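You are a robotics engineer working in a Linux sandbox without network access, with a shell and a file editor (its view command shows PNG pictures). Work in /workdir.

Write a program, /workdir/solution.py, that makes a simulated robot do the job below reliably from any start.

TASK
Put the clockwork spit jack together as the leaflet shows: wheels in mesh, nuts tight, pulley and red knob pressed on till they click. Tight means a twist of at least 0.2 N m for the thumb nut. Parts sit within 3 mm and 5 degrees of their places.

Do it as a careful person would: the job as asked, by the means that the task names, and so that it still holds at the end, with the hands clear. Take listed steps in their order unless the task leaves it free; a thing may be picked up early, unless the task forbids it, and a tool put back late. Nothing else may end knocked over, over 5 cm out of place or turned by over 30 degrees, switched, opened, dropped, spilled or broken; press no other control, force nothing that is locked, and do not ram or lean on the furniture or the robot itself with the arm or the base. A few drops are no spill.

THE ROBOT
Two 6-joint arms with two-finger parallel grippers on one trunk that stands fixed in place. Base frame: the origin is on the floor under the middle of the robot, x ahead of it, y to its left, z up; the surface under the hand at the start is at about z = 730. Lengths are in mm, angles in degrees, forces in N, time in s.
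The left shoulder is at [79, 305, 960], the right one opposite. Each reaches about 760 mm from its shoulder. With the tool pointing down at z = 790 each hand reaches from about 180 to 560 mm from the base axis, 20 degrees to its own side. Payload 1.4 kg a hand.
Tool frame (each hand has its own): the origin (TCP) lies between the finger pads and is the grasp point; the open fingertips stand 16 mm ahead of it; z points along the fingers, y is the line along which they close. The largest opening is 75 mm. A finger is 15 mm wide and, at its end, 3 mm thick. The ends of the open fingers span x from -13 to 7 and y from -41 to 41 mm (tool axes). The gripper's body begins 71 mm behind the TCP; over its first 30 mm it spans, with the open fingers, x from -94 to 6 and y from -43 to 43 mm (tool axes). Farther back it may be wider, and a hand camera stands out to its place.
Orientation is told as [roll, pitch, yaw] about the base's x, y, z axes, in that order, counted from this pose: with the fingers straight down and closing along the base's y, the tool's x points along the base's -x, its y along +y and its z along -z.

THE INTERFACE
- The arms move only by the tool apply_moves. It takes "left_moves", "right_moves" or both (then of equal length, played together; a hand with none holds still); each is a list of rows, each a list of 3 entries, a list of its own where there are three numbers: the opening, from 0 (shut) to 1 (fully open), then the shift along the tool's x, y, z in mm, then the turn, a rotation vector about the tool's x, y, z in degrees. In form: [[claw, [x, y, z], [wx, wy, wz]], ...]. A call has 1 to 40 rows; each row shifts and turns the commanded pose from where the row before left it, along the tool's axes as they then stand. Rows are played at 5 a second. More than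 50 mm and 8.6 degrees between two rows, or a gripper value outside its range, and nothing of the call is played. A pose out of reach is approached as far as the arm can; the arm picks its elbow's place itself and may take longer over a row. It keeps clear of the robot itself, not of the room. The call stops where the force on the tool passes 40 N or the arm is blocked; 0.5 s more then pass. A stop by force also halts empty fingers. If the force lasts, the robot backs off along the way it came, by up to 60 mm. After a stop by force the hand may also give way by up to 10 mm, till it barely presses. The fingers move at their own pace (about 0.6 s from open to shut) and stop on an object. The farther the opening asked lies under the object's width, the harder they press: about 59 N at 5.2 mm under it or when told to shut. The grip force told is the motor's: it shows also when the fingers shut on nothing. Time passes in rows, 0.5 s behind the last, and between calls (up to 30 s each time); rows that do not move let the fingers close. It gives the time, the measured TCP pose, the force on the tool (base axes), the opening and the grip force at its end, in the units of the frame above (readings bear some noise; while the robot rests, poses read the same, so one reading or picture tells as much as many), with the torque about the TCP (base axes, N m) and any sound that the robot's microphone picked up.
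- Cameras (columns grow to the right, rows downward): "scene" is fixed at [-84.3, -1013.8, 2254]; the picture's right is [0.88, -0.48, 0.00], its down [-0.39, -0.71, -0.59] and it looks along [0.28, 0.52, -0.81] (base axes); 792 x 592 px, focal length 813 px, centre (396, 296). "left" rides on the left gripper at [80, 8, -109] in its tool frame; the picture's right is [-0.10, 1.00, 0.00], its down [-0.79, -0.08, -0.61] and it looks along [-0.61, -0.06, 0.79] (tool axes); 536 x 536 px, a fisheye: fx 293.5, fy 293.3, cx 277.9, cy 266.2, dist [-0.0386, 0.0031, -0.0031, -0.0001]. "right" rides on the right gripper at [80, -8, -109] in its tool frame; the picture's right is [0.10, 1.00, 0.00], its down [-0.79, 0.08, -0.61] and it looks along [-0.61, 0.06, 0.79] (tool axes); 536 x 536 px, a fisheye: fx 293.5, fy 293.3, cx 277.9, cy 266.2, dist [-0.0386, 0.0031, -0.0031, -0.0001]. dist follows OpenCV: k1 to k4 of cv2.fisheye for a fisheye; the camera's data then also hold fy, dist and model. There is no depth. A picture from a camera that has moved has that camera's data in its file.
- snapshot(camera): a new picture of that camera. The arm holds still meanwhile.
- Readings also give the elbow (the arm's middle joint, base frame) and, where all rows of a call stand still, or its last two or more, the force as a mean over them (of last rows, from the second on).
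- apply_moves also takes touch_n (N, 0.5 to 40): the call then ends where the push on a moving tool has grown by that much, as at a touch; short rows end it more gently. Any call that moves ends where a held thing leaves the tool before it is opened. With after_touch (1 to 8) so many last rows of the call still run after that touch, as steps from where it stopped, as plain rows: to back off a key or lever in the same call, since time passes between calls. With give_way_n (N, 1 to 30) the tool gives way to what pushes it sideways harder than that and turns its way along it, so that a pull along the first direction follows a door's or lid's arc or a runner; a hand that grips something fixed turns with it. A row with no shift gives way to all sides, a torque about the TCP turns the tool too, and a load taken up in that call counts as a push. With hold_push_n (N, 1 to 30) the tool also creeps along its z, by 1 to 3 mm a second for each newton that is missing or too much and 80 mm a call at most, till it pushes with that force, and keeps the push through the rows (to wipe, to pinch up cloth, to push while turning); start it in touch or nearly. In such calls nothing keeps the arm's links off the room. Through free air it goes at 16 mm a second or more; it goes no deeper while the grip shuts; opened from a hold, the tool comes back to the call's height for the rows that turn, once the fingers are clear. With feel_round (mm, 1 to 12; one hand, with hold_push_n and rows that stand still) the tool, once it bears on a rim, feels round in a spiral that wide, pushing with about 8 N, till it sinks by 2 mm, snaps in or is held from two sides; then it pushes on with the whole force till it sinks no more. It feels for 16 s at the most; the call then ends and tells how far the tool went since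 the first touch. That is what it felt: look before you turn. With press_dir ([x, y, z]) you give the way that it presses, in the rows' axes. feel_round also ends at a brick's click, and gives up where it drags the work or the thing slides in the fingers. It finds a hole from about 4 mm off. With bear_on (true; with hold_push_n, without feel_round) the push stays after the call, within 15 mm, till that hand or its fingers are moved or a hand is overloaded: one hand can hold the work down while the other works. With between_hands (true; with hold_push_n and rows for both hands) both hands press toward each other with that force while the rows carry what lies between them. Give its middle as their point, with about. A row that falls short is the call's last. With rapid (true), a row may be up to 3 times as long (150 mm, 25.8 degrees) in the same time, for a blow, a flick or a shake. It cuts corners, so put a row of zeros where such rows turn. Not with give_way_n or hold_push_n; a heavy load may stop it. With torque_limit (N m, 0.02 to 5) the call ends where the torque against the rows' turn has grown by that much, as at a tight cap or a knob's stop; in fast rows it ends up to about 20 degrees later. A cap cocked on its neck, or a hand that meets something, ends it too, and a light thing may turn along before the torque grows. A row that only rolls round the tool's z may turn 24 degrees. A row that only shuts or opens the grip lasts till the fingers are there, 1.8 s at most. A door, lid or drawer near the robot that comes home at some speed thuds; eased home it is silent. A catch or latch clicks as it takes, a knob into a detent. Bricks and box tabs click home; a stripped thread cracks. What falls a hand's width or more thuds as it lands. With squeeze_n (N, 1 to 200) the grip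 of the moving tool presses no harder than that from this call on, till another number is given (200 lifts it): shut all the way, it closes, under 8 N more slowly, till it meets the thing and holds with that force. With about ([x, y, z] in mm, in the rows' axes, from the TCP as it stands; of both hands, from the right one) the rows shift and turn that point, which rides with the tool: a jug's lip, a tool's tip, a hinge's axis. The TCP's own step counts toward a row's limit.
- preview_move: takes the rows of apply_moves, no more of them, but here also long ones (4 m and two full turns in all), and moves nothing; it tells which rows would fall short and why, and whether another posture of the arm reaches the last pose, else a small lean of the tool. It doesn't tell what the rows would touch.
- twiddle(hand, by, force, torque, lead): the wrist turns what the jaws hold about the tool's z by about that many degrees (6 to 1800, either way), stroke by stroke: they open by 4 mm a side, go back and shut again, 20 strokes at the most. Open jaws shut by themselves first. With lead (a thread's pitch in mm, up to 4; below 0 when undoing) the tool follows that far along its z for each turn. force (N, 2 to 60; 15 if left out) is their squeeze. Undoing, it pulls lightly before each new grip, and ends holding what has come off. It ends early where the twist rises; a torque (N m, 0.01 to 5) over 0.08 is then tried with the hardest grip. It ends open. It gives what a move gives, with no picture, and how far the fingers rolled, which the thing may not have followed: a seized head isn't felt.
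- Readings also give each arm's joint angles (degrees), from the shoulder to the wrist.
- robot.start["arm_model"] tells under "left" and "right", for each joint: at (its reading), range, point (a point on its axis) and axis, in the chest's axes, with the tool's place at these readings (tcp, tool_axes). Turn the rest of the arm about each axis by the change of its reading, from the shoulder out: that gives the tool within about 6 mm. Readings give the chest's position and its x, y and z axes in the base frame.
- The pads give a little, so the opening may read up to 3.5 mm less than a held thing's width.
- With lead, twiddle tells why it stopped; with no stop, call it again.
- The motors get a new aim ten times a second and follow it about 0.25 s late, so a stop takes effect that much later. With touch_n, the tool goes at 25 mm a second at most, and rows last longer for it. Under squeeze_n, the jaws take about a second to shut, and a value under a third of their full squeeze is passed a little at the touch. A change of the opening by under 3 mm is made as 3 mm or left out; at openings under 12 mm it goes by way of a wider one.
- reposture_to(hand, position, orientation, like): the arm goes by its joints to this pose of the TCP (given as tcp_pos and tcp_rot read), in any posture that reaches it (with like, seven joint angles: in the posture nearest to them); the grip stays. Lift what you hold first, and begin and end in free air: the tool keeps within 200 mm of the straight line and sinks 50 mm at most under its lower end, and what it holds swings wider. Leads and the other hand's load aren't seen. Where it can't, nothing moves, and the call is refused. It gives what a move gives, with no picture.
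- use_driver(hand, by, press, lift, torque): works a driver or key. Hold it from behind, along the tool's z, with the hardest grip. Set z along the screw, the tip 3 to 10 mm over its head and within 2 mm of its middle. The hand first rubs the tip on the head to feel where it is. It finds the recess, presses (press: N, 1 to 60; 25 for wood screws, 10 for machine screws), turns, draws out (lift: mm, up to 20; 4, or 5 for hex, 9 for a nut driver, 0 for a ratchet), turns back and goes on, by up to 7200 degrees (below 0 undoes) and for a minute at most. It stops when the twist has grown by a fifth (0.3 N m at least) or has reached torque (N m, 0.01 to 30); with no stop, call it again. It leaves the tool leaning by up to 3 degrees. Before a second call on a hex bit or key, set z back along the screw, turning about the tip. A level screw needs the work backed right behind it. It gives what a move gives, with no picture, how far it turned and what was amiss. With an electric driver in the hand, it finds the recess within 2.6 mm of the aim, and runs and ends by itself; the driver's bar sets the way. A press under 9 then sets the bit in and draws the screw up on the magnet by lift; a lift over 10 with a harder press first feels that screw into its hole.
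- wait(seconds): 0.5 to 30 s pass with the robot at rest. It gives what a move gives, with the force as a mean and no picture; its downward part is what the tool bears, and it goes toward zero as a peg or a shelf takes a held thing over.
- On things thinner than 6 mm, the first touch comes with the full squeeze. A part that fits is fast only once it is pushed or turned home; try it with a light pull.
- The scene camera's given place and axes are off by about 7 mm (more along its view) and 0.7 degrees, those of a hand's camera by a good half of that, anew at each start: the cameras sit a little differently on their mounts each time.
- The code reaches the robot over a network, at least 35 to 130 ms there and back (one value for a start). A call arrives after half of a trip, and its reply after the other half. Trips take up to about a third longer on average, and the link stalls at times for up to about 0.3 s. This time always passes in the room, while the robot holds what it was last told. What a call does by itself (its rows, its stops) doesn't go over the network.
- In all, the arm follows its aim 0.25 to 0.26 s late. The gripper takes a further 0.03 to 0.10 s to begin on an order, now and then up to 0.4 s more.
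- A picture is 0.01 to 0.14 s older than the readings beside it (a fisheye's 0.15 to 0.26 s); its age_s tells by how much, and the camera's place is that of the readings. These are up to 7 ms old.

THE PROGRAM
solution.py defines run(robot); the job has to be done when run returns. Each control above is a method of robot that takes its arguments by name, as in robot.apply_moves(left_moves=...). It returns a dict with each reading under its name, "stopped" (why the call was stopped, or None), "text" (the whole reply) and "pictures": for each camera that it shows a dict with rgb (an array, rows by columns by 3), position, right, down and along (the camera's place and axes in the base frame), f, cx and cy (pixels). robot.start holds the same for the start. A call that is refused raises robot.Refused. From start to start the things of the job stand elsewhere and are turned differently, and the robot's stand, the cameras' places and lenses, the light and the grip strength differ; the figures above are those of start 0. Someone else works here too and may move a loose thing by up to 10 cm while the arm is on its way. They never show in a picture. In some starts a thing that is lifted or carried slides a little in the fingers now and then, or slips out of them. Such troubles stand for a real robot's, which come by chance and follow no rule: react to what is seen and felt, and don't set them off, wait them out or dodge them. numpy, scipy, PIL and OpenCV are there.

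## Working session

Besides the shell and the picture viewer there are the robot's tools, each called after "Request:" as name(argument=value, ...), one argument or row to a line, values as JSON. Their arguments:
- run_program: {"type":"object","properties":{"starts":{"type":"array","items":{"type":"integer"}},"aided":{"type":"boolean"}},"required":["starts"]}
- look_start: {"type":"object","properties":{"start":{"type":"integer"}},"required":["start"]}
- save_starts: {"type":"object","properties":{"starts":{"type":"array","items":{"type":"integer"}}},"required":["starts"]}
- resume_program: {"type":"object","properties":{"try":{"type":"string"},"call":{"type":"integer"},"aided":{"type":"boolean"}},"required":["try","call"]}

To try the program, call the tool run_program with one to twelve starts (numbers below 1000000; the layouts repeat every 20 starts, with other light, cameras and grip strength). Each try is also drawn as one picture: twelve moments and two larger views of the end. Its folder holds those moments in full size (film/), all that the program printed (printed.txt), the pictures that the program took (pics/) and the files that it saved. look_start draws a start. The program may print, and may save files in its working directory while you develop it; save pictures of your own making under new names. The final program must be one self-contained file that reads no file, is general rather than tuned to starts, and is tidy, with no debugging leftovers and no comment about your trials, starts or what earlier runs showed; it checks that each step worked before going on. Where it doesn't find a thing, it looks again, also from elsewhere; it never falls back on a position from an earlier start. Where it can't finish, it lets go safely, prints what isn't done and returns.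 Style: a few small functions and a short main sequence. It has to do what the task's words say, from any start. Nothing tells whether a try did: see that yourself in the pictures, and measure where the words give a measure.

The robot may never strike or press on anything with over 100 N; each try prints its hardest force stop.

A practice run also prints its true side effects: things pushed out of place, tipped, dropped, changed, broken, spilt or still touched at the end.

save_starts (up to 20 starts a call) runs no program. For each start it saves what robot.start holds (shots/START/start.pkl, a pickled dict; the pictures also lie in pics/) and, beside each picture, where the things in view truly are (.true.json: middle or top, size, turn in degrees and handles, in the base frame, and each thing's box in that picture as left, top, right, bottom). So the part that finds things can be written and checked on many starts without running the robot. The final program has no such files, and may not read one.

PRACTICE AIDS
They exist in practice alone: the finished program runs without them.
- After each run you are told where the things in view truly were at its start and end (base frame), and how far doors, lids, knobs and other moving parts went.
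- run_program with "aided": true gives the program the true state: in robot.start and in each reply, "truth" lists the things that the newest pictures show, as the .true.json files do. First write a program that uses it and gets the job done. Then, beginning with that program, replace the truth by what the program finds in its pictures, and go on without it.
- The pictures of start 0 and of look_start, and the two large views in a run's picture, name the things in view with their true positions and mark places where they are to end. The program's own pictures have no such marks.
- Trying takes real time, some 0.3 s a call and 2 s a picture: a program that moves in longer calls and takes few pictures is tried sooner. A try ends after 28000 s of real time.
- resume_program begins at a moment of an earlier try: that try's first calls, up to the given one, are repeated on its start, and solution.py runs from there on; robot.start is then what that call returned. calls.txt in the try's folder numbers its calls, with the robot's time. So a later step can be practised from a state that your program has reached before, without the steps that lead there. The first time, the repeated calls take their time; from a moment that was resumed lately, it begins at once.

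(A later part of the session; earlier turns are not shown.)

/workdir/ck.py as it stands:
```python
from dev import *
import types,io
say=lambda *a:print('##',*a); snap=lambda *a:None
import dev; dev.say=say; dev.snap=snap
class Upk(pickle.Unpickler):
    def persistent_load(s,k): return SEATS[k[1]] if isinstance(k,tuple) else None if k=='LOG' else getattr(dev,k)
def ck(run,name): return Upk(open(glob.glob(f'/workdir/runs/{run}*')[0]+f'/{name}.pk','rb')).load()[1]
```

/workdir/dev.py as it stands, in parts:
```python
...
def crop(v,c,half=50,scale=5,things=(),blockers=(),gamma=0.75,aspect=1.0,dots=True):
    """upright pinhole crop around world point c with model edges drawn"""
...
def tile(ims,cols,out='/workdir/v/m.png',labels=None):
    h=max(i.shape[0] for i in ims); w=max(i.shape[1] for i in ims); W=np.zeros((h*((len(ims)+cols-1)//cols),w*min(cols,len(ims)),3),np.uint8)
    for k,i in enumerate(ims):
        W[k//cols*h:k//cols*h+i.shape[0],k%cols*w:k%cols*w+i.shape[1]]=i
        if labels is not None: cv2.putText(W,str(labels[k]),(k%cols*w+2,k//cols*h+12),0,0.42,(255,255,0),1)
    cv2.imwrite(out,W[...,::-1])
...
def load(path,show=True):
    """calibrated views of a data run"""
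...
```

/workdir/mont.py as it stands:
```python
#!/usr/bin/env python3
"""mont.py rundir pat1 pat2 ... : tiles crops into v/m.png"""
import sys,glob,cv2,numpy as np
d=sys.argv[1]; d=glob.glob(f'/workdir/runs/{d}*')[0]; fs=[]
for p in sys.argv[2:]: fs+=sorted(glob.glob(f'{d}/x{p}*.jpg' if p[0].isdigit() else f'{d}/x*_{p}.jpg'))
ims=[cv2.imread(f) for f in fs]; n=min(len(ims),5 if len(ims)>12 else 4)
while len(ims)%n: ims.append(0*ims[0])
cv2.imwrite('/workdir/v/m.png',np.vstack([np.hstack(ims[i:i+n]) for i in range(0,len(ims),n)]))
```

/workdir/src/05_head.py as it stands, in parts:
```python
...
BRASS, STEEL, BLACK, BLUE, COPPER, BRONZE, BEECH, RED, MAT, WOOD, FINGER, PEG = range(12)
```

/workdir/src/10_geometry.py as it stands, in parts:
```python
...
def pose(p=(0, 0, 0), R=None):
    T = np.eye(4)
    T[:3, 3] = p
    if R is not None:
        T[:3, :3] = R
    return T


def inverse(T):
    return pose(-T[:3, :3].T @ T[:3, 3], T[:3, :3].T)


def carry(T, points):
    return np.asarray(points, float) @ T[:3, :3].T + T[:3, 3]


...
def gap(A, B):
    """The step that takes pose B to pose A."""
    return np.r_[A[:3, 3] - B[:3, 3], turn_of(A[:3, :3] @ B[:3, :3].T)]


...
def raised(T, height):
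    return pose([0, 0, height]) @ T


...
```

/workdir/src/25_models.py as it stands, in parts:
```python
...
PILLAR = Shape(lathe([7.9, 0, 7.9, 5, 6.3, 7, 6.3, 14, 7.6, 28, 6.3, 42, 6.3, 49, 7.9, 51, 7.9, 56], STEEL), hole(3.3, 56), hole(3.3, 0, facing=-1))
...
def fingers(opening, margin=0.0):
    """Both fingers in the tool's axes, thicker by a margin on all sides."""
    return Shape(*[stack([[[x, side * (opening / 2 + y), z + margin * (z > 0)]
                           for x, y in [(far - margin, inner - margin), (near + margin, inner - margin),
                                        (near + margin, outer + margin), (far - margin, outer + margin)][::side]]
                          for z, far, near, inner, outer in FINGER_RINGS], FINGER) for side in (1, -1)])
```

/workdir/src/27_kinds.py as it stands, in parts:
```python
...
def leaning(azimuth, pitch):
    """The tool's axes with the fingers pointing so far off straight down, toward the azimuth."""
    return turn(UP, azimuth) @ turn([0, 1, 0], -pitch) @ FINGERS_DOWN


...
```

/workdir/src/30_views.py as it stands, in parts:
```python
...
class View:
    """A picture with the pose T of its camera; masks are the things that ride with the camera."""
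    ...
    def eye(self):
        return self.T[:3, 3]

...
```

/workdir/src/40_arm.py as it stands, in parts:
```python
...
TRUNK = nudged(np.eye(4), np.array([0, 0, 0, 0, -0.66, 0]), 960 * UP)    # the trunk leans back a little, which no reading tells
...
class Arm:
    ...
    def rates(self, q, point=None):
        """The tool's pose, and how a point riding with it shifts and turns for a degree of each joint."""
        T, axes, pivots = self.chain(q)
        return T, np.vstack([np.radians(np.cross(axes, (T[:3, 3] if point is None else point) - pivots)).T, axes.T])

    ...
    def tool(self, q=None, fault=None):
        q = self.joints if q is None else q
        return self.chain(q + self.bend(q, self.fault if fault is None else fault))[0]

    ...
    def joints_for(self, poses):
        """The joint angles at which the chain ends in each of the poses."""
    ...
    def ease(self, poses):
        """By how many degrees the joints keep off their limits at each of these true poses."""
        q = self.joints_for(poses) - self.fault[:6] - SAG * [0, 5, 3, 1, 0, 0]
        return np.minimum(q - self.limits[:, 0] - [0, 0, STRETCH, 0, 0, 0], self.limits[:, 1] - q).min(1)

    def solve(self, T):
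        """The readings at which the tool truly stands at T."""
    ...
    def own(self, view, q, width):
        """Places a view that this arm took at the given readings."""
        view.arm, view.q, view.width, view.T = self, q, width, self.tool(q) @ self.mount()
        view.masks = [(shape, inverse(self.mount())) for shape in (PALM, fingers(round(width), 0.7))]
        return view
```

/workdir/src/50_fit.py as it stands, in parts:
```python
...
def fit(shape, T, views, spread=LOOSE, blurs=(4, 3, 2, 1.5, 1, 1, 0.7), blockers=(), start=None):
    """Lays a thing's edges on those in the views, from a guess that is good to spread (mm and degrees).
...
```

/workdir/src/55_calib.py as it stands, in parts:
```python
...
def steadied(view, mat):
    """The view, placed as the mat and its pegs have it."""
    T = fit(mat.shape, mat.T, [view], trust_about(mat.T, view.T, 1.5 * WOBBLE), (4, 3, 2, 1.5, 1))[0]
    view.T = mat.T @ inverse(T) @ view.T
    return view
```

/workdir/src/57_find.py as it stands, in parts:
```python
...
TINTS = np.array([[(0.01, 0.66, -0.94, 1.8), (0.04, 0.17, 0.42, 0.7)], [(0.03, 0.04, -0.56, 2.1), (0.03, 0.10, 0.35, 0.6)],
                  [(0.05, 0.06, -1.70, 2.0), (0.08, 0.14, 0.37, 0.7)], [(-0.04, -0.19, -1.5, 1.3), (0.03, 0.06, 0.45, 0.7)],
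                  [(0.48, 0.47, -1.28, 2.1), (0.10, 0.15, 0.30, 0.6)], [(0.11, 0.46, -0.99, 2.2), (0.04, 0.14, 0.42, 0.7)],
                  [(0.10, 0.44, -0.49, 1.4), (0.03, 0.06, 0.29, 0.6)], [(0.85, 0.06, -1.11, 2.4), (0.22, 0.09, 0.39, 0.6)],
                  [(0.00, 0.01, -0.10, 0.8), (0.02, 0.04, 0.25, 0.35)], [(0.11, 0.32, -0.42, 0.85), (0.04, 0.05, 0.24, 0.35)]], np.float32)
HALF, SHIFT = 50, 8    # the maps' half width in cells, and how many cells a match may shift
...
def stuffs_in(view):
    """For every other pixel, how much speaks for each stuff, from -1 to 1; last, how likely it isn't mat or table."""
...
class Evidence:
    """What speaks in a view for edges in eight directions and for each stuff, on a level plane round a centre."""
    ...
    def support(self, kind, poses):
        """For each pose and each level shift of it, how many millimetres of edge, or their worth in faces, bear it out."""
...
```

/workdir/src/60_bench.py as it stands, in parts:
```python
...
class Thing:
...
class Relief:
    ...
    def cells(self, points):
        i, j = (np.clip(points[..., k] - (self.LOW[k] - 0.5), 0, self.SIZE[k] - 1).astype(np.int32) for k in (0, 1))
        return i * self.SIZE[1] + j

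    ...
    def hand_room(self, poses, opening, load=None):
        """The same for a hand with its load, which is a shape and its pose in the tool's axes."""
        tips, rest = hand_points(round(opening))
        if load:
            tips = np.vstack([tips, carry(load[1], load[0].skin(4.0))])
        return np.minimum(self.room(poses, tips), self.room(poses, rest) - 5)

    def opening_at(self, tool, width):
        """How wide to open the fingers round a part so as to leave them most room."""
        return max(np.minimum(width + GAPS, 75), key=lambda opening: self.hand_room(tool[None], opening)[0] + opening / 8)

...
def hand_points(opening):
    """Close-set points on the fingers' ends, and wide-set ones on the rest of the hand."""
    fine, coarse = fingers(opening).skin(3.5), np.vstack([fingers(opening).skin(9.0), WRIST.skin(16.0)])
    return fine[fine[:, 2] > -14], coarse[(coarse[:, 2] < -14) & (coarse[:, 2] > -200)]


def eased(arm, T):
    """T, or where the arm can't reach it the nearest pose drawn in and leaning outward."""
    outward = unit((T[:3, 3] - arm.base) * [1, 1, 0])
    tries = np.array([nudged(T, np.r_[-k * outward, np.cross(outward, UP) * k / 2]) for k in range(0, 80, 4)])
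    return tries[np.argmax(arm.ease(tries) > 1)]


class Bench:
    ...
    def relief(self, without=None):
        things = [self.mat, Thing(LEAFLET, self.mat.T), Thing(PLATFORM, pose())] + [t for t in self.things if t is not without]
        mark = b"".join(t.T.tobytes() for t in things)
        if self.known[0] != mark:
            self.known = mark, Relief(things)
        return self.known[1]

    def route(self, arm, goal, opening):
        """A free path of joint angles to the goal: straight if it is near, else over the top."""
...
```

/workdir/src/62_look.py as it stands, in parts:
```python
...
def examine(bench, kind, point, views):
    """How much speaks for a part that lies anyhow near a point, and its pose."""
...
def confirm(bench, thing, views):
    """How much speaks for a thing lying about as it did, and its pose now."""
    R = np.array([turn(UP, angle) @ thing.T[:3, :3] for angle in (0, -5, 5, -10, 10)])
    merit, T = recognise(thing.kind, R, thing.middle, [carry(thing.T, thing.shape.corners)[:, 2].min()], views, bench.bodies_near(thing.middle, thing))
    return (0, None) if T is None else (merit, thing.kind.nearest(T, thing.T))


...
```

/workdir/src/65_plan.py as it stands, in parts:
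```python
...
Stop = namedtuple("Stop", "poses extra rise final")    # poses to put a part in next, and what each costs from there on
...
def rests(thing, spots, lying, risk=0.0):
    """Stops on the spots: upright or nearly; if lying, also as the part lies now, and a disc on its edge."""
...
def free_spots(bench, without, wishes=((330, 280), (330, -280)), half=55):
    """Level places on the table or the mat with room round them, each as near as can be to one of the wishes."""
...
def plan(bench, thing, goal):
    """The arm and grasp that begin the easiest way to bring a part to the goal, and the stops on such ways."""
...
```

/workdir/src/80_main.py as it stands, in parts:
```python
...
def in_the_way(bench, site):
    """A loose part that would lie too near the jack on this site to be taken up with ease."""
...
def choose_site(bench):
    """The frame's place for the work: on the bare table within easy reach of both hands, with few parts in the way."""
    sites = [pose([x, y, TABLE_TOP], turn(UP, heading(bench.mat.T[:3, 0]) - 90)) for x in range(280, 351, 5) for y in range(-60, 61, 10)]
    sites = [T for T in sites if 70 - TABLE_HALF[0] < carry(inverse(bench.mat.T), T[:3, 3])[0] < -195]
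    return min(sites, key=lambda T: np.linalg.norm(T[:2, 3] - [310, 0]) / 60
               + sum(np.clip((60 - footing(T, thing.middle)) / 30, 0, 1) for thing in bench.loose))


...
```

```bash
cd /workdir && export OMP_NUM_THREADS=1 OPENBLAS_NUM_THREADS=1; cat > _s.py <<'E'
from ck import *
B=ck('031_start0','bring_frame')
site=choose_site(B); th=in_the_way(B,site); print(site[:3,3],th.kind.name)
stops = list(rests(th, free_spots(B, th), False))
aside = Stop(np.concatenate([stop.poses for stop in stops]), np.concatenate([stop.extra for stop in stops]), 25, False)
arm,grasp,_=plan(B,th,aside); tool=th.T@grasp.T
rise = max(25, carry(th.T, th.shape.corners)[:, 2].max() + 8 - carry(tool, fingers(0).corners)[:, 2].min())
goal=eased(arm, raised(tool, rise)); op=B.relief().opening_at(tool, grasp.width); print(arm.side,goal,op,rise,arm.ease(np.array([tool,goal])))
side = np.sign(arm.base[1]); park = pose([300, side * 470, 930], leaning(side * 20, 10)); arm.q=arm.solve(park); arm.slack*=0
R=B.relief()
for o in (75,op): print(o,[R.hand_room(raised(goal,h)[None],o)[0] for h in range(0,60,5)])
for h in range(0,120,10): print(h,arm.ease(raised(goal,h)[None]),gap(eased(arm,raised(goal,h)),raised(goal,h)))
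try: print(len(B.route(arm,goal,75)))
except Stuck as e: print(e)
E
python3 _s.py
```

```text
[280.   0. 730.] ratchet
## plan ratchet 49 cost 2.2 1.3 1
right [[ -0.87   0.07   0.48 346.24]
 [  0.11   0.99   0.06  28.09]
 [ -0.47   0.11  -0.87 785.64]
 [  0.     0.     0.     1.  ]] 45.6 29.518745579821825 [63.42 63.45]
75 [np.float32(7.0), np.float32(7.0), np.float32(7.0), np.float32(7.0), np.float32(7.0), np.float32(7.0), np.float32(7.0), np.float32(7.0), np.float32(7.0), np.float32(7.0), np.float32(7.0), np.float32(9.884155)]
45.6 [np.float32(7.0), np.float32(7.0), np.float32(7.0), np.float32(7.0), np.float32(7.0), np.float32(7.0), np.float32(7.0), np.float32(7.0), np.float32(7.0), np.float32(7.0), np.float32(7.0), np.float32(9.884155)]
0 [63.45] [ 0.  0.  0.  0. -0.  0.]
10 [63.47] [ 0.  0.  0.  0. -0.  0.]
20 [63.48] [ 0.  0.  0.  0. -0.  0.]
30 [63.49] [ 0.  0.  0.  0. -0.  0.]
40 [63.51] [ 0.  0.  0.  0. -0.  0.]
50 [62.66] [ 0.  0.  0.  0. -0.  0.]
60 [60.68] [ 0.  0.  0.  0. -0.  0.]
70 [58.67] [ 0.  0.  0.  0. -0.  0.]
80 [56.64] [ 0.  0.  0.  0. -0.  0.]
90 [54.6] [ 0.  0.  0.  0. -0.  0.]
100 [52.54] [ 0.  0.  0.  0. -0.  0.]
110 [50.46] [ 0.  0.  0.  0. -0.  0.]
48
```

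```bash
cd /workdir && export OMP_NUM_THREADS=1 OPENBLAS_NUM_THREADS=1; cat >> ck.py <<'E'
def pic(B,run,n):
    """view number n (LOG.n after the snapshot) of a run, placed by the arm model"""
    f=glob.glob(glob.glob(f'/workdir/runs/{run}*')[0]+f'/pics/{n:03d}_*.png')[0]; d=json.load(open(f[:-3]+'json')); d['rgb']=cv2.imread(f)[...,::-1].copy()
    arm=B.arms[f.endswith('right.png')]; v=View(d); T=TRUNK@v.told@inverse(arm.lens); q=arm.joints_for(T[None])[0]
    w=[float(l.split(' w ')[1].split()[0]) for l in open(os.path.dirname(f)+'/../log.txt') if ' w ' in l and '##' not in l and int(l[1:l.index(']')])<=n and l.split()[1]==arm.side[0]][-1]
    return arm.own(v,q,w)
def pics(B,run,a,b):
    ns=sorted(int(os.path.basename(f).split('_')[0]) for f in glob.glob(glob.glob(f'/workdir/runs/{run}*')[0]+'/pics/*.png'))
    return [pic(B,run,n) for n in ns if a<=n<=b]
E
cat runs/031_start9/pics/358_right.json | tr -d '\n ' | cut -c1-400; echo; cat > _s.py <<'E'
from ck import *
B=ck('031_start9','s6'); V=pics(B,'031_start9',358,367); print(len(V))
T=pose([313,-303,730]); T,sh,_=fit(PILLAR,T,V,np.array([3,3,.7,.3,.3,8])); print(T[:3,3],sh)
ims=[]
for v in V:
    T1,s1,_=fit(PILLAR,T,[v],np.array([1,1,.7,.3,.3,8]),(1,1,1)); c=Evidence(v,carry(T,PILLAR.middle),()); print(round(s1,2),c.support(pillar,T1[None])[0,SHIFT,SHIFT])
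    ims.append(crop(v,carry(T,PILLAR.middle),35,4))
    s=stuffs_in(v)[...,STEEL]; w=View(dict(rgb=np.repeat(np.repeat(np.dstack([s+100,stuffs_in(v)[...,-1]*2.0,s*0+100]).astype(np.uint8),2,0),2,1),f=1,cx=0,cy=0,right=[1,0,0],down=[0,1,0],along=[0,0,1],position=[0,0,0])); w.__dict__.update({k:x for k,x in v.__dict__.items() if k!='rgb'}); ims.append(crop(w,carry(T,PILLAR.middle),35,4))
tile(ims[::2]+ims[1::2],5)
E
python3 _s.py
```

```text
3
[ 313. -303.  730.] 0.0
0.0 0.0
0.0 0.0
0.0 0.0cat: runs/031_start9/pics/358_right.json: No such file or directory
```

View /workdir/v/m.png

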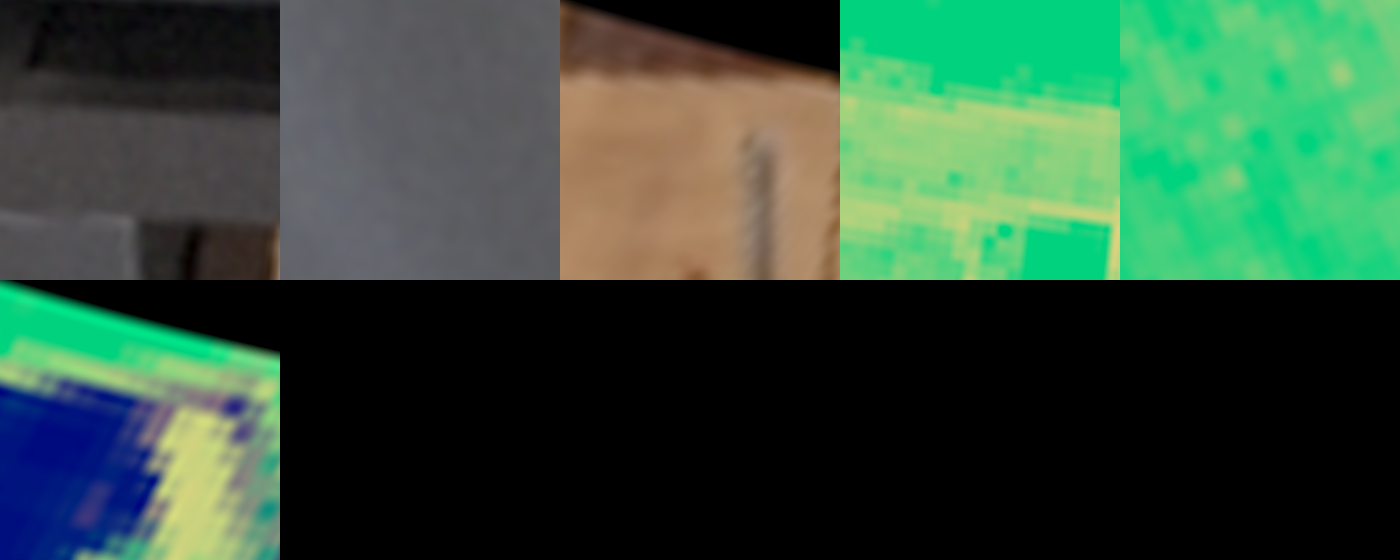

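```bash
cd /workdir && ls runs/031_start9/pics | grep png | tr '\n' ' ' | cut -c1-1800; echo; grep -c snapshot runs/031_start9/calls.txt; ls runs/031_start9/pics | grep -c png; grep snapshot runs/031_start9/calls.txt | cut -d' ' -f1 | tr '\n' ' '; cat runs/031_start9/pics/005_left.json | tr -d '\n ' | cut -c1-500
```

```text
000_left.png 000_right.png 000_scene.png 005_left.png 007_left.png 012_right.png 014_right.png 019_left.png 021_left.png 024_left.png 027_left.png 030_left.png 033_left.png 039_right.png 042_right.png 044_right.png 047_right.png 049_right.png 052_right.png 055_right.png 058_right.png 060_right.png 063_right.png 065_right.png 068_right.png 070_right.png 073_right.png 075_right.png 078_right.png 080_right.png 083_right.png 089_left.png 092_left.png 094_left.png 097_left.png 099_left.png 101_left.png 104_left.png 106_left.png 108_left.png 111_left.png 113_left.png 115_left.png 118_left.png 125_left.png 129_left.png 136_left.png 140_left.png 145_left.png 149_left.png 164_left.png 166_left.png 171_left.png 173_left.png 185_left.png 187_left.png 193_left.png 195_left.png 208_left.png 210_left.png 217_left.png 219_left.png 243_left.png 245_left.png 247_left.png 249_left.png 252_left.png 254_left.png 256_left.png 258_left.png 260_left.png 263_left.png 265_left.png 270_left.png 272_left.png 291_left.png 294_left.png 307_left.png 310_left.png 362_left.png 365_left.png 367_left.png 370_left.png 372_left.png 374_left.png 376_left.png 378_left.png 380_left.png 383_left.png 391_left.png 394_left.png 404_right.png 407_right.png 409_right.png 411_right.png 413_right.png 415_right.png 418_right.png 420_right.png 422_right.png 425_right.png 427_right.png 429_right.png 431_right.png 434_right.png 436_right.png 438_right.png 440_right.png 442_right.png 444_right.png 446_right.png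 448_right.png 450_right.png 453_right.png 455_right.png 457_right.png 459_right.png 461_right.png 464_left.png 466_left.png 469_left.png 471_left.png 474_left.png 476_left.png 478_left.png 480_left.png 482_left.png 484_left.png 486_left.png 489_left.png 491_left.png 494_left.png 496_left.png 498_left.png 500_left.

142
145
3 5 8 10 13 15 17 19 21 23 27 29 31 33 35 37 39 41 43 45 47 49 51 53 55 57 59 61 66 68 70 72 74 76 78 80 82 84 86 88 90 97 100 107 110 115 118 132 134 139 141 152 154 159 161 173 175 182 184 206 208 210 212 214 216 218 220 222 224 226 231 233 251 254 266 269 319 322 324 326 328 330 332 334 336 338 346 349 358 361 363 365 367 369 371 373 375 378 380 382 384 386 388 390 392 394 396 398 400 402 404 406 408 410 412 415 417 419 421 424 426 428 430 432 434 436 438 440 443 445 447 449 451 455 457 459 461 463 465 467 469 471 {"position":[370.2,176.9,1029.2],"right":[0.561,0.826,-0.0549],"down":[0.4706,-0.2636,0.8421],"along":[0.6811,-0.4982,-0.5366],"f":293.5,"cx":277.9,"cy":266.2,"fy":293.3,"dist":[-0.0386,0.0031,-0.0031,-0.0001],"model":"fisheye","age_s":0.237}
```

```bash
cd /workdir && export OMP_NUM_THREADS=1 OPENBLAS_NUM_THREADS=1; python3 - <<'E'
s=open('ck.py').read()
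s=s[:s.index('def pic(')]+'''def picmap(run):
    d=glob.glob(f'/workdir/runs/{run}*')[0]
    ns=[int(l.split()[0]) for l in open(d+'/calls.txt') if 'snapshot' in l]; fs=sorted(glob.glob(d+'/pics/*.png'),key=lambda f:int(os.path.basename(f).split('_')[0]))[3:]
    return dict(zip(ns[::-1],fs[::-1]))
def pic(B,run,n):
    """view number n (LOG.n after the snapshot) of a run, placed by the arm model"""
    f=picmap(run)[n]; d=json.load(open(f[:-3]+'json')); d['rgb']=cv2.imread(f)[...,::-1].copy()
    arm=B.arms[f.endswith('right.png')]; v=View(d); T=TRUNK@v.told@inverse(arm.lens); q=arm.joints_for(T[None])[0]
    here,J=arm.rates(q); q=q+np.linalg.solve(J.T@J+.01*np.eye(6),J.T@gap(T,here))
    w=([75]+[float(l.split(' w ')[1].split()[0]) for l in open(os.path.dirname(f)+'/../log.txt') if ' w ' in l and '##' not in l and int(l[1:l.index(']')])<=n and l.split()[1]==arm.side[0]])[-1]
    v.n=n; return arm.own(v,q,w)
def pics(B,run,a,b): return [pic(B,run,n) for n in sorted(picmap(run)) if a<=n<=b]
'''
open('ck.py','w').write(s)
E
python3 _s.py
```

```text
5
[ 314.04 -304.4   730.09] 0.03435208628794578
0.08 -87.87455
0.05 -80.58595
0.04 -78.66795
0.04 -77.17193
0.09 -41.59133
```

View /workdir/v/m.png

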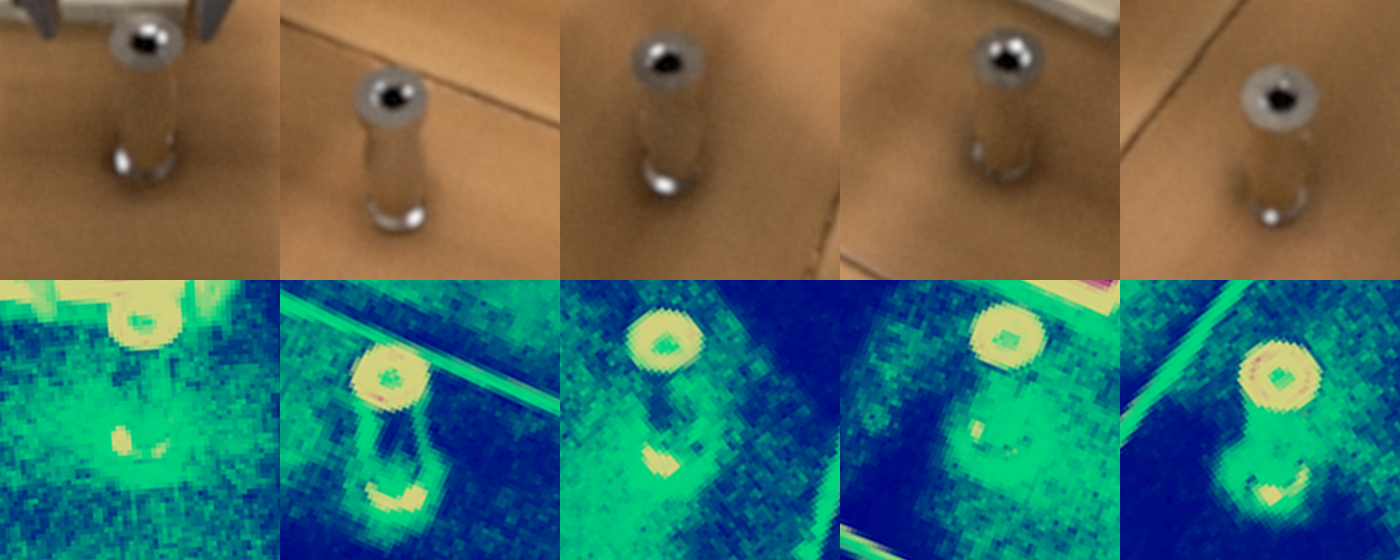

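```bash
cd /workdir && awk -F'[][]' '$2>=954' runs/031_start13/log.txt | grep -E "##" | grep -vE "next|## at" | cut -c1-150;  awk -F'[][]' '$2>=920' runs/031_start6/log.txt | grep -E "## (tap|in hand|jack)" | cut -c1-150; python3 mont.py 031_start13 049 050 096 097 103
```

```text
[954] ## jack 0.53 [-0.   0.9  1.1 -0.3  0.1 -0. ]
[954] ## height bell 1 [(0.49, -1.1), (0.46, -0.2), (0.16, 5.1), (0.14, 10.1), (0.11, 12.3)] [ 0.1  0.1 -1.1 -0.3  0.5  0.6]
[954] ## ===== s16 clock 2083.3 cpu 112 MB 425 22:12
[954] ## plan red knob 0 cost 1.8 0.5 1
[956] ## approach red knob right 52 [ 3.9 -2.9  0.   0.   0.   0. ] 13.2 [-1.3  0.  18.9] [ 0.2  0.  -1. ]
[967] ## in hand (23, array([-2. ,  0.1, -0.3, -0. , -0.2,  0. ])) (23, array([-2.2,  0.1, -0.2, -0. , -0.6, -0. ])) 
[969] ## in hand (10, array([-0. ,  0.1, -0.2, -0. ,  0.1, -0. ])) (10, array([ 0.1,  0. , -0.8, -0. , -2.6,  0. ])) 
[969] ## jack 0.6 [0.2 0.4 1.3 0.  0.3 0.1]
[974] ## tap [0. 0.] -0.0 [ 0.7  2.4 -5.8] [ 0.9 -1.   2.1] 3.33
[979] ## tap [0.5 1.5] -2.1 [ 0.7  2.5 -6.2] [0.2 0.7 6.8] 3.31
[982] ## tap [0.5 2. ] -2.4 [ 0.5  2.1 -6.1] [-0.5 -1.1  4.9] 2.99
[985] ## tap [0.5 2. ] -2.6 [ 0.7  2.4 -6.3] [-2.  -1.9  4.9] 2.65
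[990] ## tap [0.5 2. ] -2.7 [ 0.4  2.4 -6.2] [-0.9 -0.3  5. ] 2.29
[995] ## tap [0.5 2. ] -2.9 [ 1.   2.1 -5.9] [-0.4 -0.4  5.4] 1.69
[999] ## tap [0.5 2. ] -3.2 [ 0.7  2.6 -6.4] [0.1 1.1 9.4] 1.5
[1004] ## tap [0.5 2. ] -3.3 [ 0.6  2.3 -6.4] [ 0.1 -0.2  5.6] 1.41
[1008] ## tap [0.5 2. ] -3.4 [ 0.7  2.5 -6.3] [0.9 1.  6.9] 1.26
[1012] ## tap [0.5 2. ] -3.6 [ 0.7  2.6 -6.3] [-0.1  0.4  6. ] 1.09
[1017] ## tap [0.5 2. ] -3.7 [ 0.8  2.4 -6.4] [-1.1 -1.7  5.6] 1.01
[1021] ## tap [0.5 2. ] -3.8 [-0.8 -0.2 -1.5] [-0.4 -0.6  6.7] 0.0
[1026] ## tap [0.5 2. ] -1.7 [ 0.6  2.6 -6.3] [ 0.2 -1.4  4.6] 352.8
[1027] ## press 6 [ 0.4  2.4 -0.7] [-0.8  0.8  8.7]
[1028] ## press 9 [ 0.4  2.4 -0.6] [-1.1 -0.1  9.1]
[1029] ## press 12 [ 0.2  2.2 -1.5] [ 0.   0.8 11.6]
[1030] ## press 15 [ 0.2  2.2 -2.2] [-1.8 -1.3 16.1]
[1030] ## end [ 0.2  2.2 -2.2  0.1 -0.1  0. ]
[1034] ## jack 0.59 [-0.8  0.6  1.  -0.   0.3  0.1]
[1034] ## height red knob 1 [(0.66, 0.8), (0.69, 1.7), (0.25, 6.7), (0.22, 9.3), (0.28, 12.0)] [-0.  -0.4  1.7  0.   0.  -0.2]
[1035] ## ===== finished 2195.9 114 22:14
[920] ## jack 0.51 [-0.5  0.4  2.4  0.2  0.  -0. ]
[930] ## in hand (37, array([-0.4,  0.1,  0.2, -0. , -0.3,  0. ])) (39, array([-0.9,  0.1,  0.7, -0. , -1.5,  0. ])) 
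[932] ## in hand (21, array([ 0. ,  0.1,  0.1, -0. , -0.1, -0. ])) (25, array([-1.9,  0.2,  5. , -0.1, 12.3, -0.1])) 
[932] ## jack 0.49 [-1.6 -0.1  1.8 -0.1  0.  -0.3]
[936] ## tap [0. 0.] 0.0 [ 1.3 -0.4 -0.9] [ 1.  -0.9  6.7] 0.08
[940] ## tap [-0.5  0.5] -0.5 [-2.6 -1.4 -1.4] [-1.7 -0.2  6.1] 0.01
[943] ## tap [0. 1.] -1.1 [-1.   2.5 -1.5] [-1.1 -0.2  6.6] 0.0
[948] ## tap [0.  0.5] -1.2 [ 0.9  1.5 -6.1] [-1.1  0.2  4.6] 230.62
[956] ## jack 0.52 [-0.6  1.2  2.6 -0.1  0.   0.1]
```

View /workdir/v/m.png

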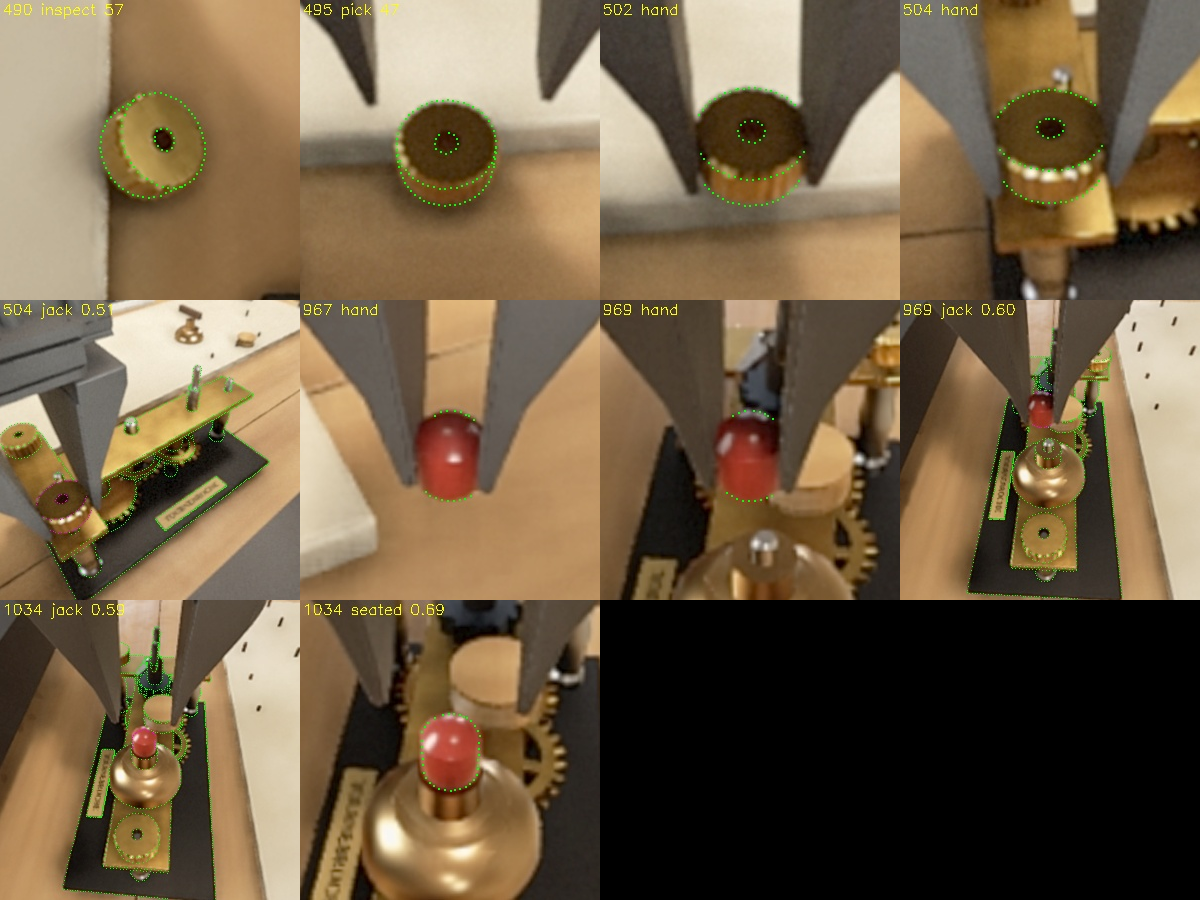

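```bash
cd /workdir && cat src/55*; awk -F'[][]' '$2>=879 && $2<=912' runs/031_start6/log.txt | grep "##" | cut -c1-150; grep "found key" runs/031_start17/log.txt;  grep -h "approach" runs/031*/log.txt | awk '{printf "%s ", $0}' | grep -oE "[a-z]+ (left|right) [0-9]+ \[ *-?[0-9.]+ +-?[0-9.]+" | awk '{gsub(/\[/,""); if (sqrt($4*$4+$5*$5)>4) print}'
```

```text
# ---------------------------------------------------------------- calibration

FAULT_SPREAD = np.array([1.0, 0.8, 0.8, 2.5, 2.0, 2.5, 3.0, 3.0, 4.5, 0.45, 0.45, 0.45])
WOBBLE = np.array([0.5, 0.5, 0.5, 0.08, 0.08, 0.08])    # of a calibrated camera's pose
Sighting = namedtuple("Sighting", "view thing seen information")    # seen is the thing's pose in the camera's axes


def find_mount(arm, views):
    """Finds the camera's place on its mount from the fingers, which the views show at several openings."""
    trust, best = np.diag(FAULT_SPREAD[6:] ** -2), (0, None, None)
    for offset in [np.zeros(3), *np.eye(3) * 5, *np.eye(3) * -5]:
        T = pose(offset)
        for blur in (4, 3, 2, 1.5, 1, 0.7):
            pulls = []
            for view in views:
                view.T, view.masks = arm.lens, []
                pulls.append(view.pull(fingers(round(view.width)), T, [(PALM, T)], blur))
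            H, g, found, _ = (sum(x) for x in zip(*pulls))
            A = lever(arm.lens[:3, 3])
            T = nudged(T, np.linalg.solve(H / 4 + A.T @ trust @ A, g / 4 - A.T @ trust @ A @ gap(T, np.eye(4))))
        best = max(best, (found, gap(inverse(T) @ arm.lens, arm.lens), np.linalg.inv(A).T @ H @ np.linalg.inv(A) / 4), key=lambda b: b[0])
    arm.fault[6:], arm.mount_seen = best[1], best[1:]


def find_frame(view):
    """The frame's pose from its black plate, with no guess to start from; and how well it fits."""
    picture, grid = top_view(view, (150, -520), (860, 520), MAT_TOP + PLATE, 3.0)
    shown = view.sees(grid.reshape(-1, 3)).reshape(grid.shape[:2])
    dark = (picture.max(2) < 0.42 * np.percentile(picture.max(2)[shown], 85)) & shown
    dark = cv2.morphologyEx(dark.astype(np.uint8), cv2.MORPH_CLOSE, np.ones((3, 3)))
    dark = cv2.morphologyEx(dark, cv2.MORPH_OPEN, cv2.getStructuringElement(cv2.MORPH_ELLIPSE, (7, 7)))
    best = (None, 0.0, None)
    for contour in cv2.findContours(dark, cv2.RETR_EXTERNAL, cv2.CHAIN_APPROX_SIMPLE)[0]:
        box = cv2.boxPoints(cv2.minAreaRect(contour))[:, ::-1] * 3.0 + grid[0, 0, :2]
        short, long = sorted(np.diff(box[:3], axis=0), key=np.linalg.norm)
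        if 170 < np.linalg.norm(long) < 270 and 85 < np.linalg.norm(short) < 155:
            for yaw in heading(long) + np.array([0, 180]):
                guess = pose([*box.mean(0), MAT_TOP], turn(UP, yaw))
                tried = fit(FRAME, guess, [view], np.array([20, 20, 20, 4, 4, 6]), (6, 5, 4, 3, 3, 2, 2, 1.5, 1, 1, 0.7))
                best = max(best, tried, key=lambda b: b[1])
    return best


def calibrate(arms, sightings):
    """Finds each arm's fault, and where the sighted things stand; they are taken to be level."""
    things, size = list(dict.fromkeys(s.thing for s in sightings)), len(FAULT_SPREAD)
    for turns in range(6):
        H = np.diag(np.r_[np.tile(FAULT_SPREAD ** -2, len(arms)), np.full(3 * len(things), 0.01)])
        g, misses = -H @ np.r_[np.concatenate([arm.fault for arm in arms]), np.zeros(3 * len(things))], []
        for k, arm in enumerate(arms):
            mount = slice(size * k + 6, size * k + 12)
            H[mount, mount] += arm.mount_seen[1]
            g[mount] += arm.mount_seen[1] @ (arm.mount_seen[0] - arm.fault[6:12])
        for view, thing, seen, information in sightings:
            arm, k = view.arm, size * arms.index(view.arm)
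            arm.own(view, view.q, view.width)
            A, J = lever(thing.T[:3, 3] - view.eye), np.zeros((6, len(g)))
            tool, J[:, k:k + 6] = arm.rates(view.q + arm.bend(view.q, arm.fault), thing.T[:3, 3])
            J[:, k + 6:k + 12] = A @ np.kron(np.eye(2), tool[:3, :3])
            J[[0, 1, 5], size * len(arms) + 3 * things.index(thing) + np.arange(3)] = -1
            weight = np.linalg.inv(np.linalg.inv(information + 1e-4 * np.eye(6)) + A * WOBBLE ** 2 @ A.T)
            miss = gap(thing.T, view.T @ seen)
            misses.append(miss @ weight @ miss)
            weight /= 1 + misses[-1] / max(15, 2 * np.median(misses)) if turns else 1
            H, g = H + J.T @ weight @ J, g + J.T @ weight @ miss
        steps = np.split(np.linalg.solve(H, g), [size * len(arms)])
        for arm, step in zip(arms, steps[0].reshape(-1, size)):
            arm.fault = arm.fault + step
        for thing, (x, y, yaw) in zip(things, steps[1].reshape(-1, 3)):
            thing.T = nudged(thing.T, np.array([x, y, 0, 0, 0, yaw]))
    return np.array(misses)


def sightings_of(thing, views, blockers=(), spread=np.array([3, 3, 3, 1, 1, 1.0]), blurs=(3, 2, 1.5, 1, 0.7, 0.7)):
    """Where each of the views that show a thing well has it."""
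    fits = [(view, *fit(thing.shape, thing.T, [view], spread, blurs, blockers)) for view in views]
    return [Sighting(view, thing, inverse(view.T) @ T, information) for view, T, score, information in fits if score > 0.4]


def find_mat(views, near):
    """The mat's pose from its pale top; its middle lies near the given point."""
    votes = 0
    for view in views:
        picture, grid = top_view(view, (250, -700), (850, 700), MAT_TOP, 5.0)
        shown = view.sees(grid.reshape(-1, 3)).reshape(grid.shape[:2])
        paleness = picture[..., 2] / (picture[..., 0] + 20.0)
        wood, pale = np.percentile(paleness[shown], [25, 85])
        votes = votes + shown * np.sign(paleness - (wood + pale) / 2) * (picture.max(2) > 70)
    inner, outer = (cv2.boxFilter(np.sign(votes), -1, size, normalize=False) for size in ((177, 49), (183, 55)))
    T = pose(grid.reshape(-1, 3)[np.where(np.linalg.norm(grid - near, axis=2) < 150, 4 * inner - 3 * outer, -np.inf).argmax()])
    return fit(MAT_SHAPE, T, views, np.array([10, 10, 0.01, 0.01, 0.01, 2]), (8, 6, 5, 4, 3, 2, 2, 1.5))


def steadied(view, mat):
    """The view, placed as the mat and its pegs have it."""
    T = fit(mat.shape, mat.T, [view], trust_about(mat.T, view.T, 1.5 * WOBBLE), (4, 3, 2, 1.5, 1))[0]
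    view.T = mat.T @ inverse(T) @ view.T
    return view
[879] ## jack 0.52 [-0.3 -0.1  1.6 -0.1  0.1  0. ]
[879] ## height pulley 1 [(0.7, -0.4), (0.68, 0.2), (0.11, 5.5), (0.16, 9.7), (0.26, 12.0)] [-0.3  0.2 -0.4  0.  -0.2  0.3]
[879] ## ===== s15 clock 1903.8 cpu 105 MB 425 22:09
[879] ## plan bell 0 cost 1.7 0.4 1
[882] ## approach bell right 0 False 15.8 [-1.3  0.  38.4] [ 0.2  0.  -1. ]
[882] ## TROUBLE the bell isn't where it was
[891] ## inspect bell 0 False
[891] ## TROUBLE the bell isn't where it was
[900] ## review red knob 53
[900] ## found bell 141 [582.3 -36.5 757.2] 0
[900] ## plan bell 0 cost 1.7 2.8 1
[902] ## approach bell right 181 [-1.6 -1.  -1.3 -0.   0.1  0. ] 15.8 [-1.9  0.  38.8] [ 0.5  0.  -0.9]
[904] ## at [-0.4  0.5 -0.4] [-0.2 -0.3 -0.7  0.7  0.7  0. ]
[907] ## in hand (112, array([-0.7, -0. ,  0.6,  0.2,  0.6, -0.2])) (128, array([-0.6, -0. ,  1.2,  0.2,  1.6, -0.2])) 
[907] ## next True 3.0 0
[907] ## next True 3.0 0
[910] ## in hand (133, array([-0. ,  0.1,  0.3, -0. ,  0.2,  0.1])) (129, array([-0.1,  0.1,  0.4, -0. ,  0.3,  0.1])) 
[910] ## jack 0.56 [ 0.9 -0.5  2.1  0.1  0.1  0. ]
[93] ## found key 122 [509.9 -42.5 762.6] 0
frame left 1434  4.8 -1.3
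knob right 52  3.9 -2.9
key right 88 7.5 5.3
pulley right 104 -2.8  2.9
pillar right 15  5.1  3.9
```

```bash
cd /workdir && export OMP_NUM_THREADS=1 OPENBLAS_NUM_THREADS=1; cat > _s.py <<'E'
from ck import *
B=ck('031_start9','s6'); v=pic(B,'031_start9',338); arm=v.arm; T=arm.tool(v.q); print(T)
T=pose(np.array([313.3,446.4,757.5])-[314.3, 444.5, 774.3])@T; print(B.mat.T)
R=B.relief()
for name,P in (('tips',hand_points(29)[0]),('rest',hand_points(29)[1])):
    W=carry(T,P); h=W[:,2]-R.tops[0][R.cells(W)]; k=np.argsort(h)[:4]; print(name,h[k],P[k],carry(inverse(B.mat.T),W[k]))
print(R.hand_room(np.array([T,raised(T,-6)]),29))
E
python3 _s.py; grep -h "## jack" runs/031*/log.txt | awk '{print $4}' | sort -n | head -8 | tr '\n' ' '; grep -h "## at " runs/031*/log.txt | sed 's/[][]/ /g' | awk '$6<-2.5 || $4*$4+$5*$5>6'
```

```text
[[ -0.86   0.03  -0.51 319.19]
 [  0.04   1.    -0.01 444.78]
 [  0.51  -0.03  -0.86 771.25]
 [  0.     0.     0.     1.  ]]
[[  1.    -0.    -0.   498.39]
 [  0.     1.    -0.   125.05]
 [  0.     0.     1.   742.  ]
 [  0.     0.     0.     1.  ]]
tips [8.78 8.85 9.7  9.78] [[ -2.8  17.   16. ]
 [ -2.8  14.5  16. ]
 [ -2.8 -14.5  16. ]
 [ -2.8 -17.   16. ]] [[-185.11  338.56   -3.24]
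 [-185.18  336.06   -3.17]
 [-186.04  307.08   -2.32]
 [-186.11  304.59   -2.24]]
rest [13.98 14.44 14.89 15.35] [[-96.   62.  -61. ]
 [-96.   46.5 -61. ]
 [-96.   31.  -61. ]
 [-96.   15.5 -61. ]] [[-64.33 380.54  13.78]
 [-64.79 365.06  14.24]
 [-65.24 349.57  14.69]
 [-65.7  334.08  15.15]]
[7.   2.78]
0.39 0.41 0.42 0.42 0.43 0.43 0.44 0.44  362  ## at   2.3 -1.1  0.    -0.  -0.2 -0.5 -0.2  0.4  0.1 
 118  ## at  2.  1.7 1.9   -0.  -0.   0.3 -0.   0.  -0.  
 311  ## at   2.6 -0.2  0.4    0.   0.1 -0.6  0.   0.1 -0.  
 343  ## at   0.8  0.7 -6.1   -0.6  1.  -0.3 -1.9 -0.1 -0.3 
```

```bash
cd /workdir && export OMP_NUM_THREADS=1 OPENBLAS_NUM_THREADS=1; sed -n '/^def stock/,$p' dev.py; cat > _s.py <<'E'
from ck import *
import dev
B=ck('031_start9','s6'); V=pics(B,'031_start9',358,367); V2=pics(B,'031_start9',216,224); V3=pics(B,'031_start9',330,338)
def mk(mode):
    @lru_cache(40)
    def stuffs_in(view):
        tints = (view.tints() - view.arm.white)[::2, ::2]
        odds = np.dstack([1 / np.prod((1 + ((tints - mean) / spread) ** 2 / 5) ** 3 * spread, 2) for mean, spread in TINTS])
        odds /= odds.sum(2, keepdims=True)
        o=odds.copy()
        if mode==1: o[...,STEEL]+=0.06*odds[...,WOOD]
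        if mode==2: o[...,STEEL]+=0.06*odds[...,[WOOD,BEECH,BRONZE]].sum(2)
        if mode==3: o[...,STEEL]+=0.06*odds[...,[WOOD,BEECH,BRONZE,BRASS]].sum(2)
        clues = np.dstack([np.clip(np.log(o[..., :MAT] + 1e-6) / 2.5 + 1, -1, 1), odds[..., :MAT].sum(2)])
        return (100 * clues).astype(np.int8)
    return stuffs_in
for mode in range(4):
    dev.stuffs_in=mk(mode); th=Thing(PILLAR,pose([318,-297,730]),pillar)
    m,T=examine(B,pillar,th.middle,V[1:]); th.T=T
    print(mode,round(m),T[:3,3],[round(confirm(B,th,[v])[0]) for v in V],'empty',round(examine(B,pillar,np.array([330,382,738.]),V2[1:])[0]),[round(examine(B,pillar,np.array([x,y,750.]),V[1:])[0]) for x,y in ((260,-300),(300,-370),(290,-240),(360,-340))],'lying',round(examine(B,pillar,np.array([286,449,738.]),V3[:4])[0]))
E
python3 _s.py
```

```text
def stock(n):
    A,V,F,M,th=cached(n); B=Bench.__new__(Bench); B.arms=list(A.values()); B.mat=Thing(MAT_SHAPE,M); B.frame=Thing(FRAME,F,frame); B.known=(None,None); B.lost={}
    B.things=[B.frame]+[Thing(K[k].shape,T,K[k]) for k,T in pickle.load(open(f'/workdir/v/S{n}.pkl','rb')) if k!='frame']; return B,V,th
0 2 [ 321.2  -307.23  730.92] [5, 32, 7, 2, 26] empty 0 [0, 0, 0, 0] lying 28
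1 4 [ 321.2  -307.23  730.92] [8, 38, 14, 6, 28] empty 0 [0, 0, 0, 0] lying 29
2 10 [ 321.2  -307.23  730.92] [18, 49, 18, 16, 42] empty 0 [1, 0, 0, 0] lying 31
3 11 [ 321.2  -307.23  730.92] [18, 49, 18, 16, 42] empty 0 [1, 0, 0, 0] lying 31
```

```bash
cd /workdir && export OMP_NUM_THREADS=1 OPENBLAS_NUM_THREADS=1; python3 - <<'E'
s=open('_s.py').read()
s=s[:s.index('for mode in range(4)')]+'''
dev.stuffs_in=mk(2)
for st in range(2):
    th=Thing(PILLAR,pose([321,-307,730]),pillar)
    m,T=examine(B,pillar,th.middle,V[1:]); th.T=T
    print(round(m),T[:3,3],[(round(c[0]),gap(c[1],T)[:3]) for c in [confirm(B,th,[v]) for v in V]],'lying',round(examine(B,pillar,np.array([286,449,738.]),V3[:4])[0]))
    for v in V+V3: T0=v.T; steadied(v,B.mat); print(gap(v.T,T0)) if st==0 else 0
'''
open('_s.py','w').write(s)
E
python3 _s.py
```

```text
11 [ 321.21 -306.97  730.84] [(19, array([0.73, 1.8 , 0.11])), (50, array([ 1.47, -0.35, -0.04])), (18, array([ 0.88,  1.41, -0.11])), (16, array([0.91, 0.24, 0.02])), (40, array([-0.91,  0.5 ,  0.02]))] lying 31
[ 0.29  0.65 -0.6  -0.1   0.1   0.08]
[ 0.35  1.91 -0.64  0.17 -0.02  0.05]
[ 0.37  0.03 -0.83 -0.01  0.1   0.  ]
[-0.08  0.82 -0.74 -0.19  0.18  0.19]
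[ 0.34 -1.14 -0.2  -0.09 -0.02 -0.1 ]
[-0.48 -0.27  0.33 -0.03  0.01 -0.07]
[ 0.09 -0.19 -0.16  0.1   0.03 -0.11]
[-0.75  0.37 -0.28 -0.03  0.08  0.12]
[ 0.09 -0.09  0.12  0.02 -0.03 -0.02]
[-0.66  0.18 -0.15  0.09  0.06 -0.17]
15 [ 321.45 -306.05  730.01] [(19, array([0.56, 1.39, 0.1 ])), (50, array([ 1.62,  1.  , -0.03])), (20, array([ 0.65,  0.59, -0.09])), (15, array([-0.08, -0.04, -0.05])), (40, array([-0.74, -1.66,  0.06]))] lying 29
```

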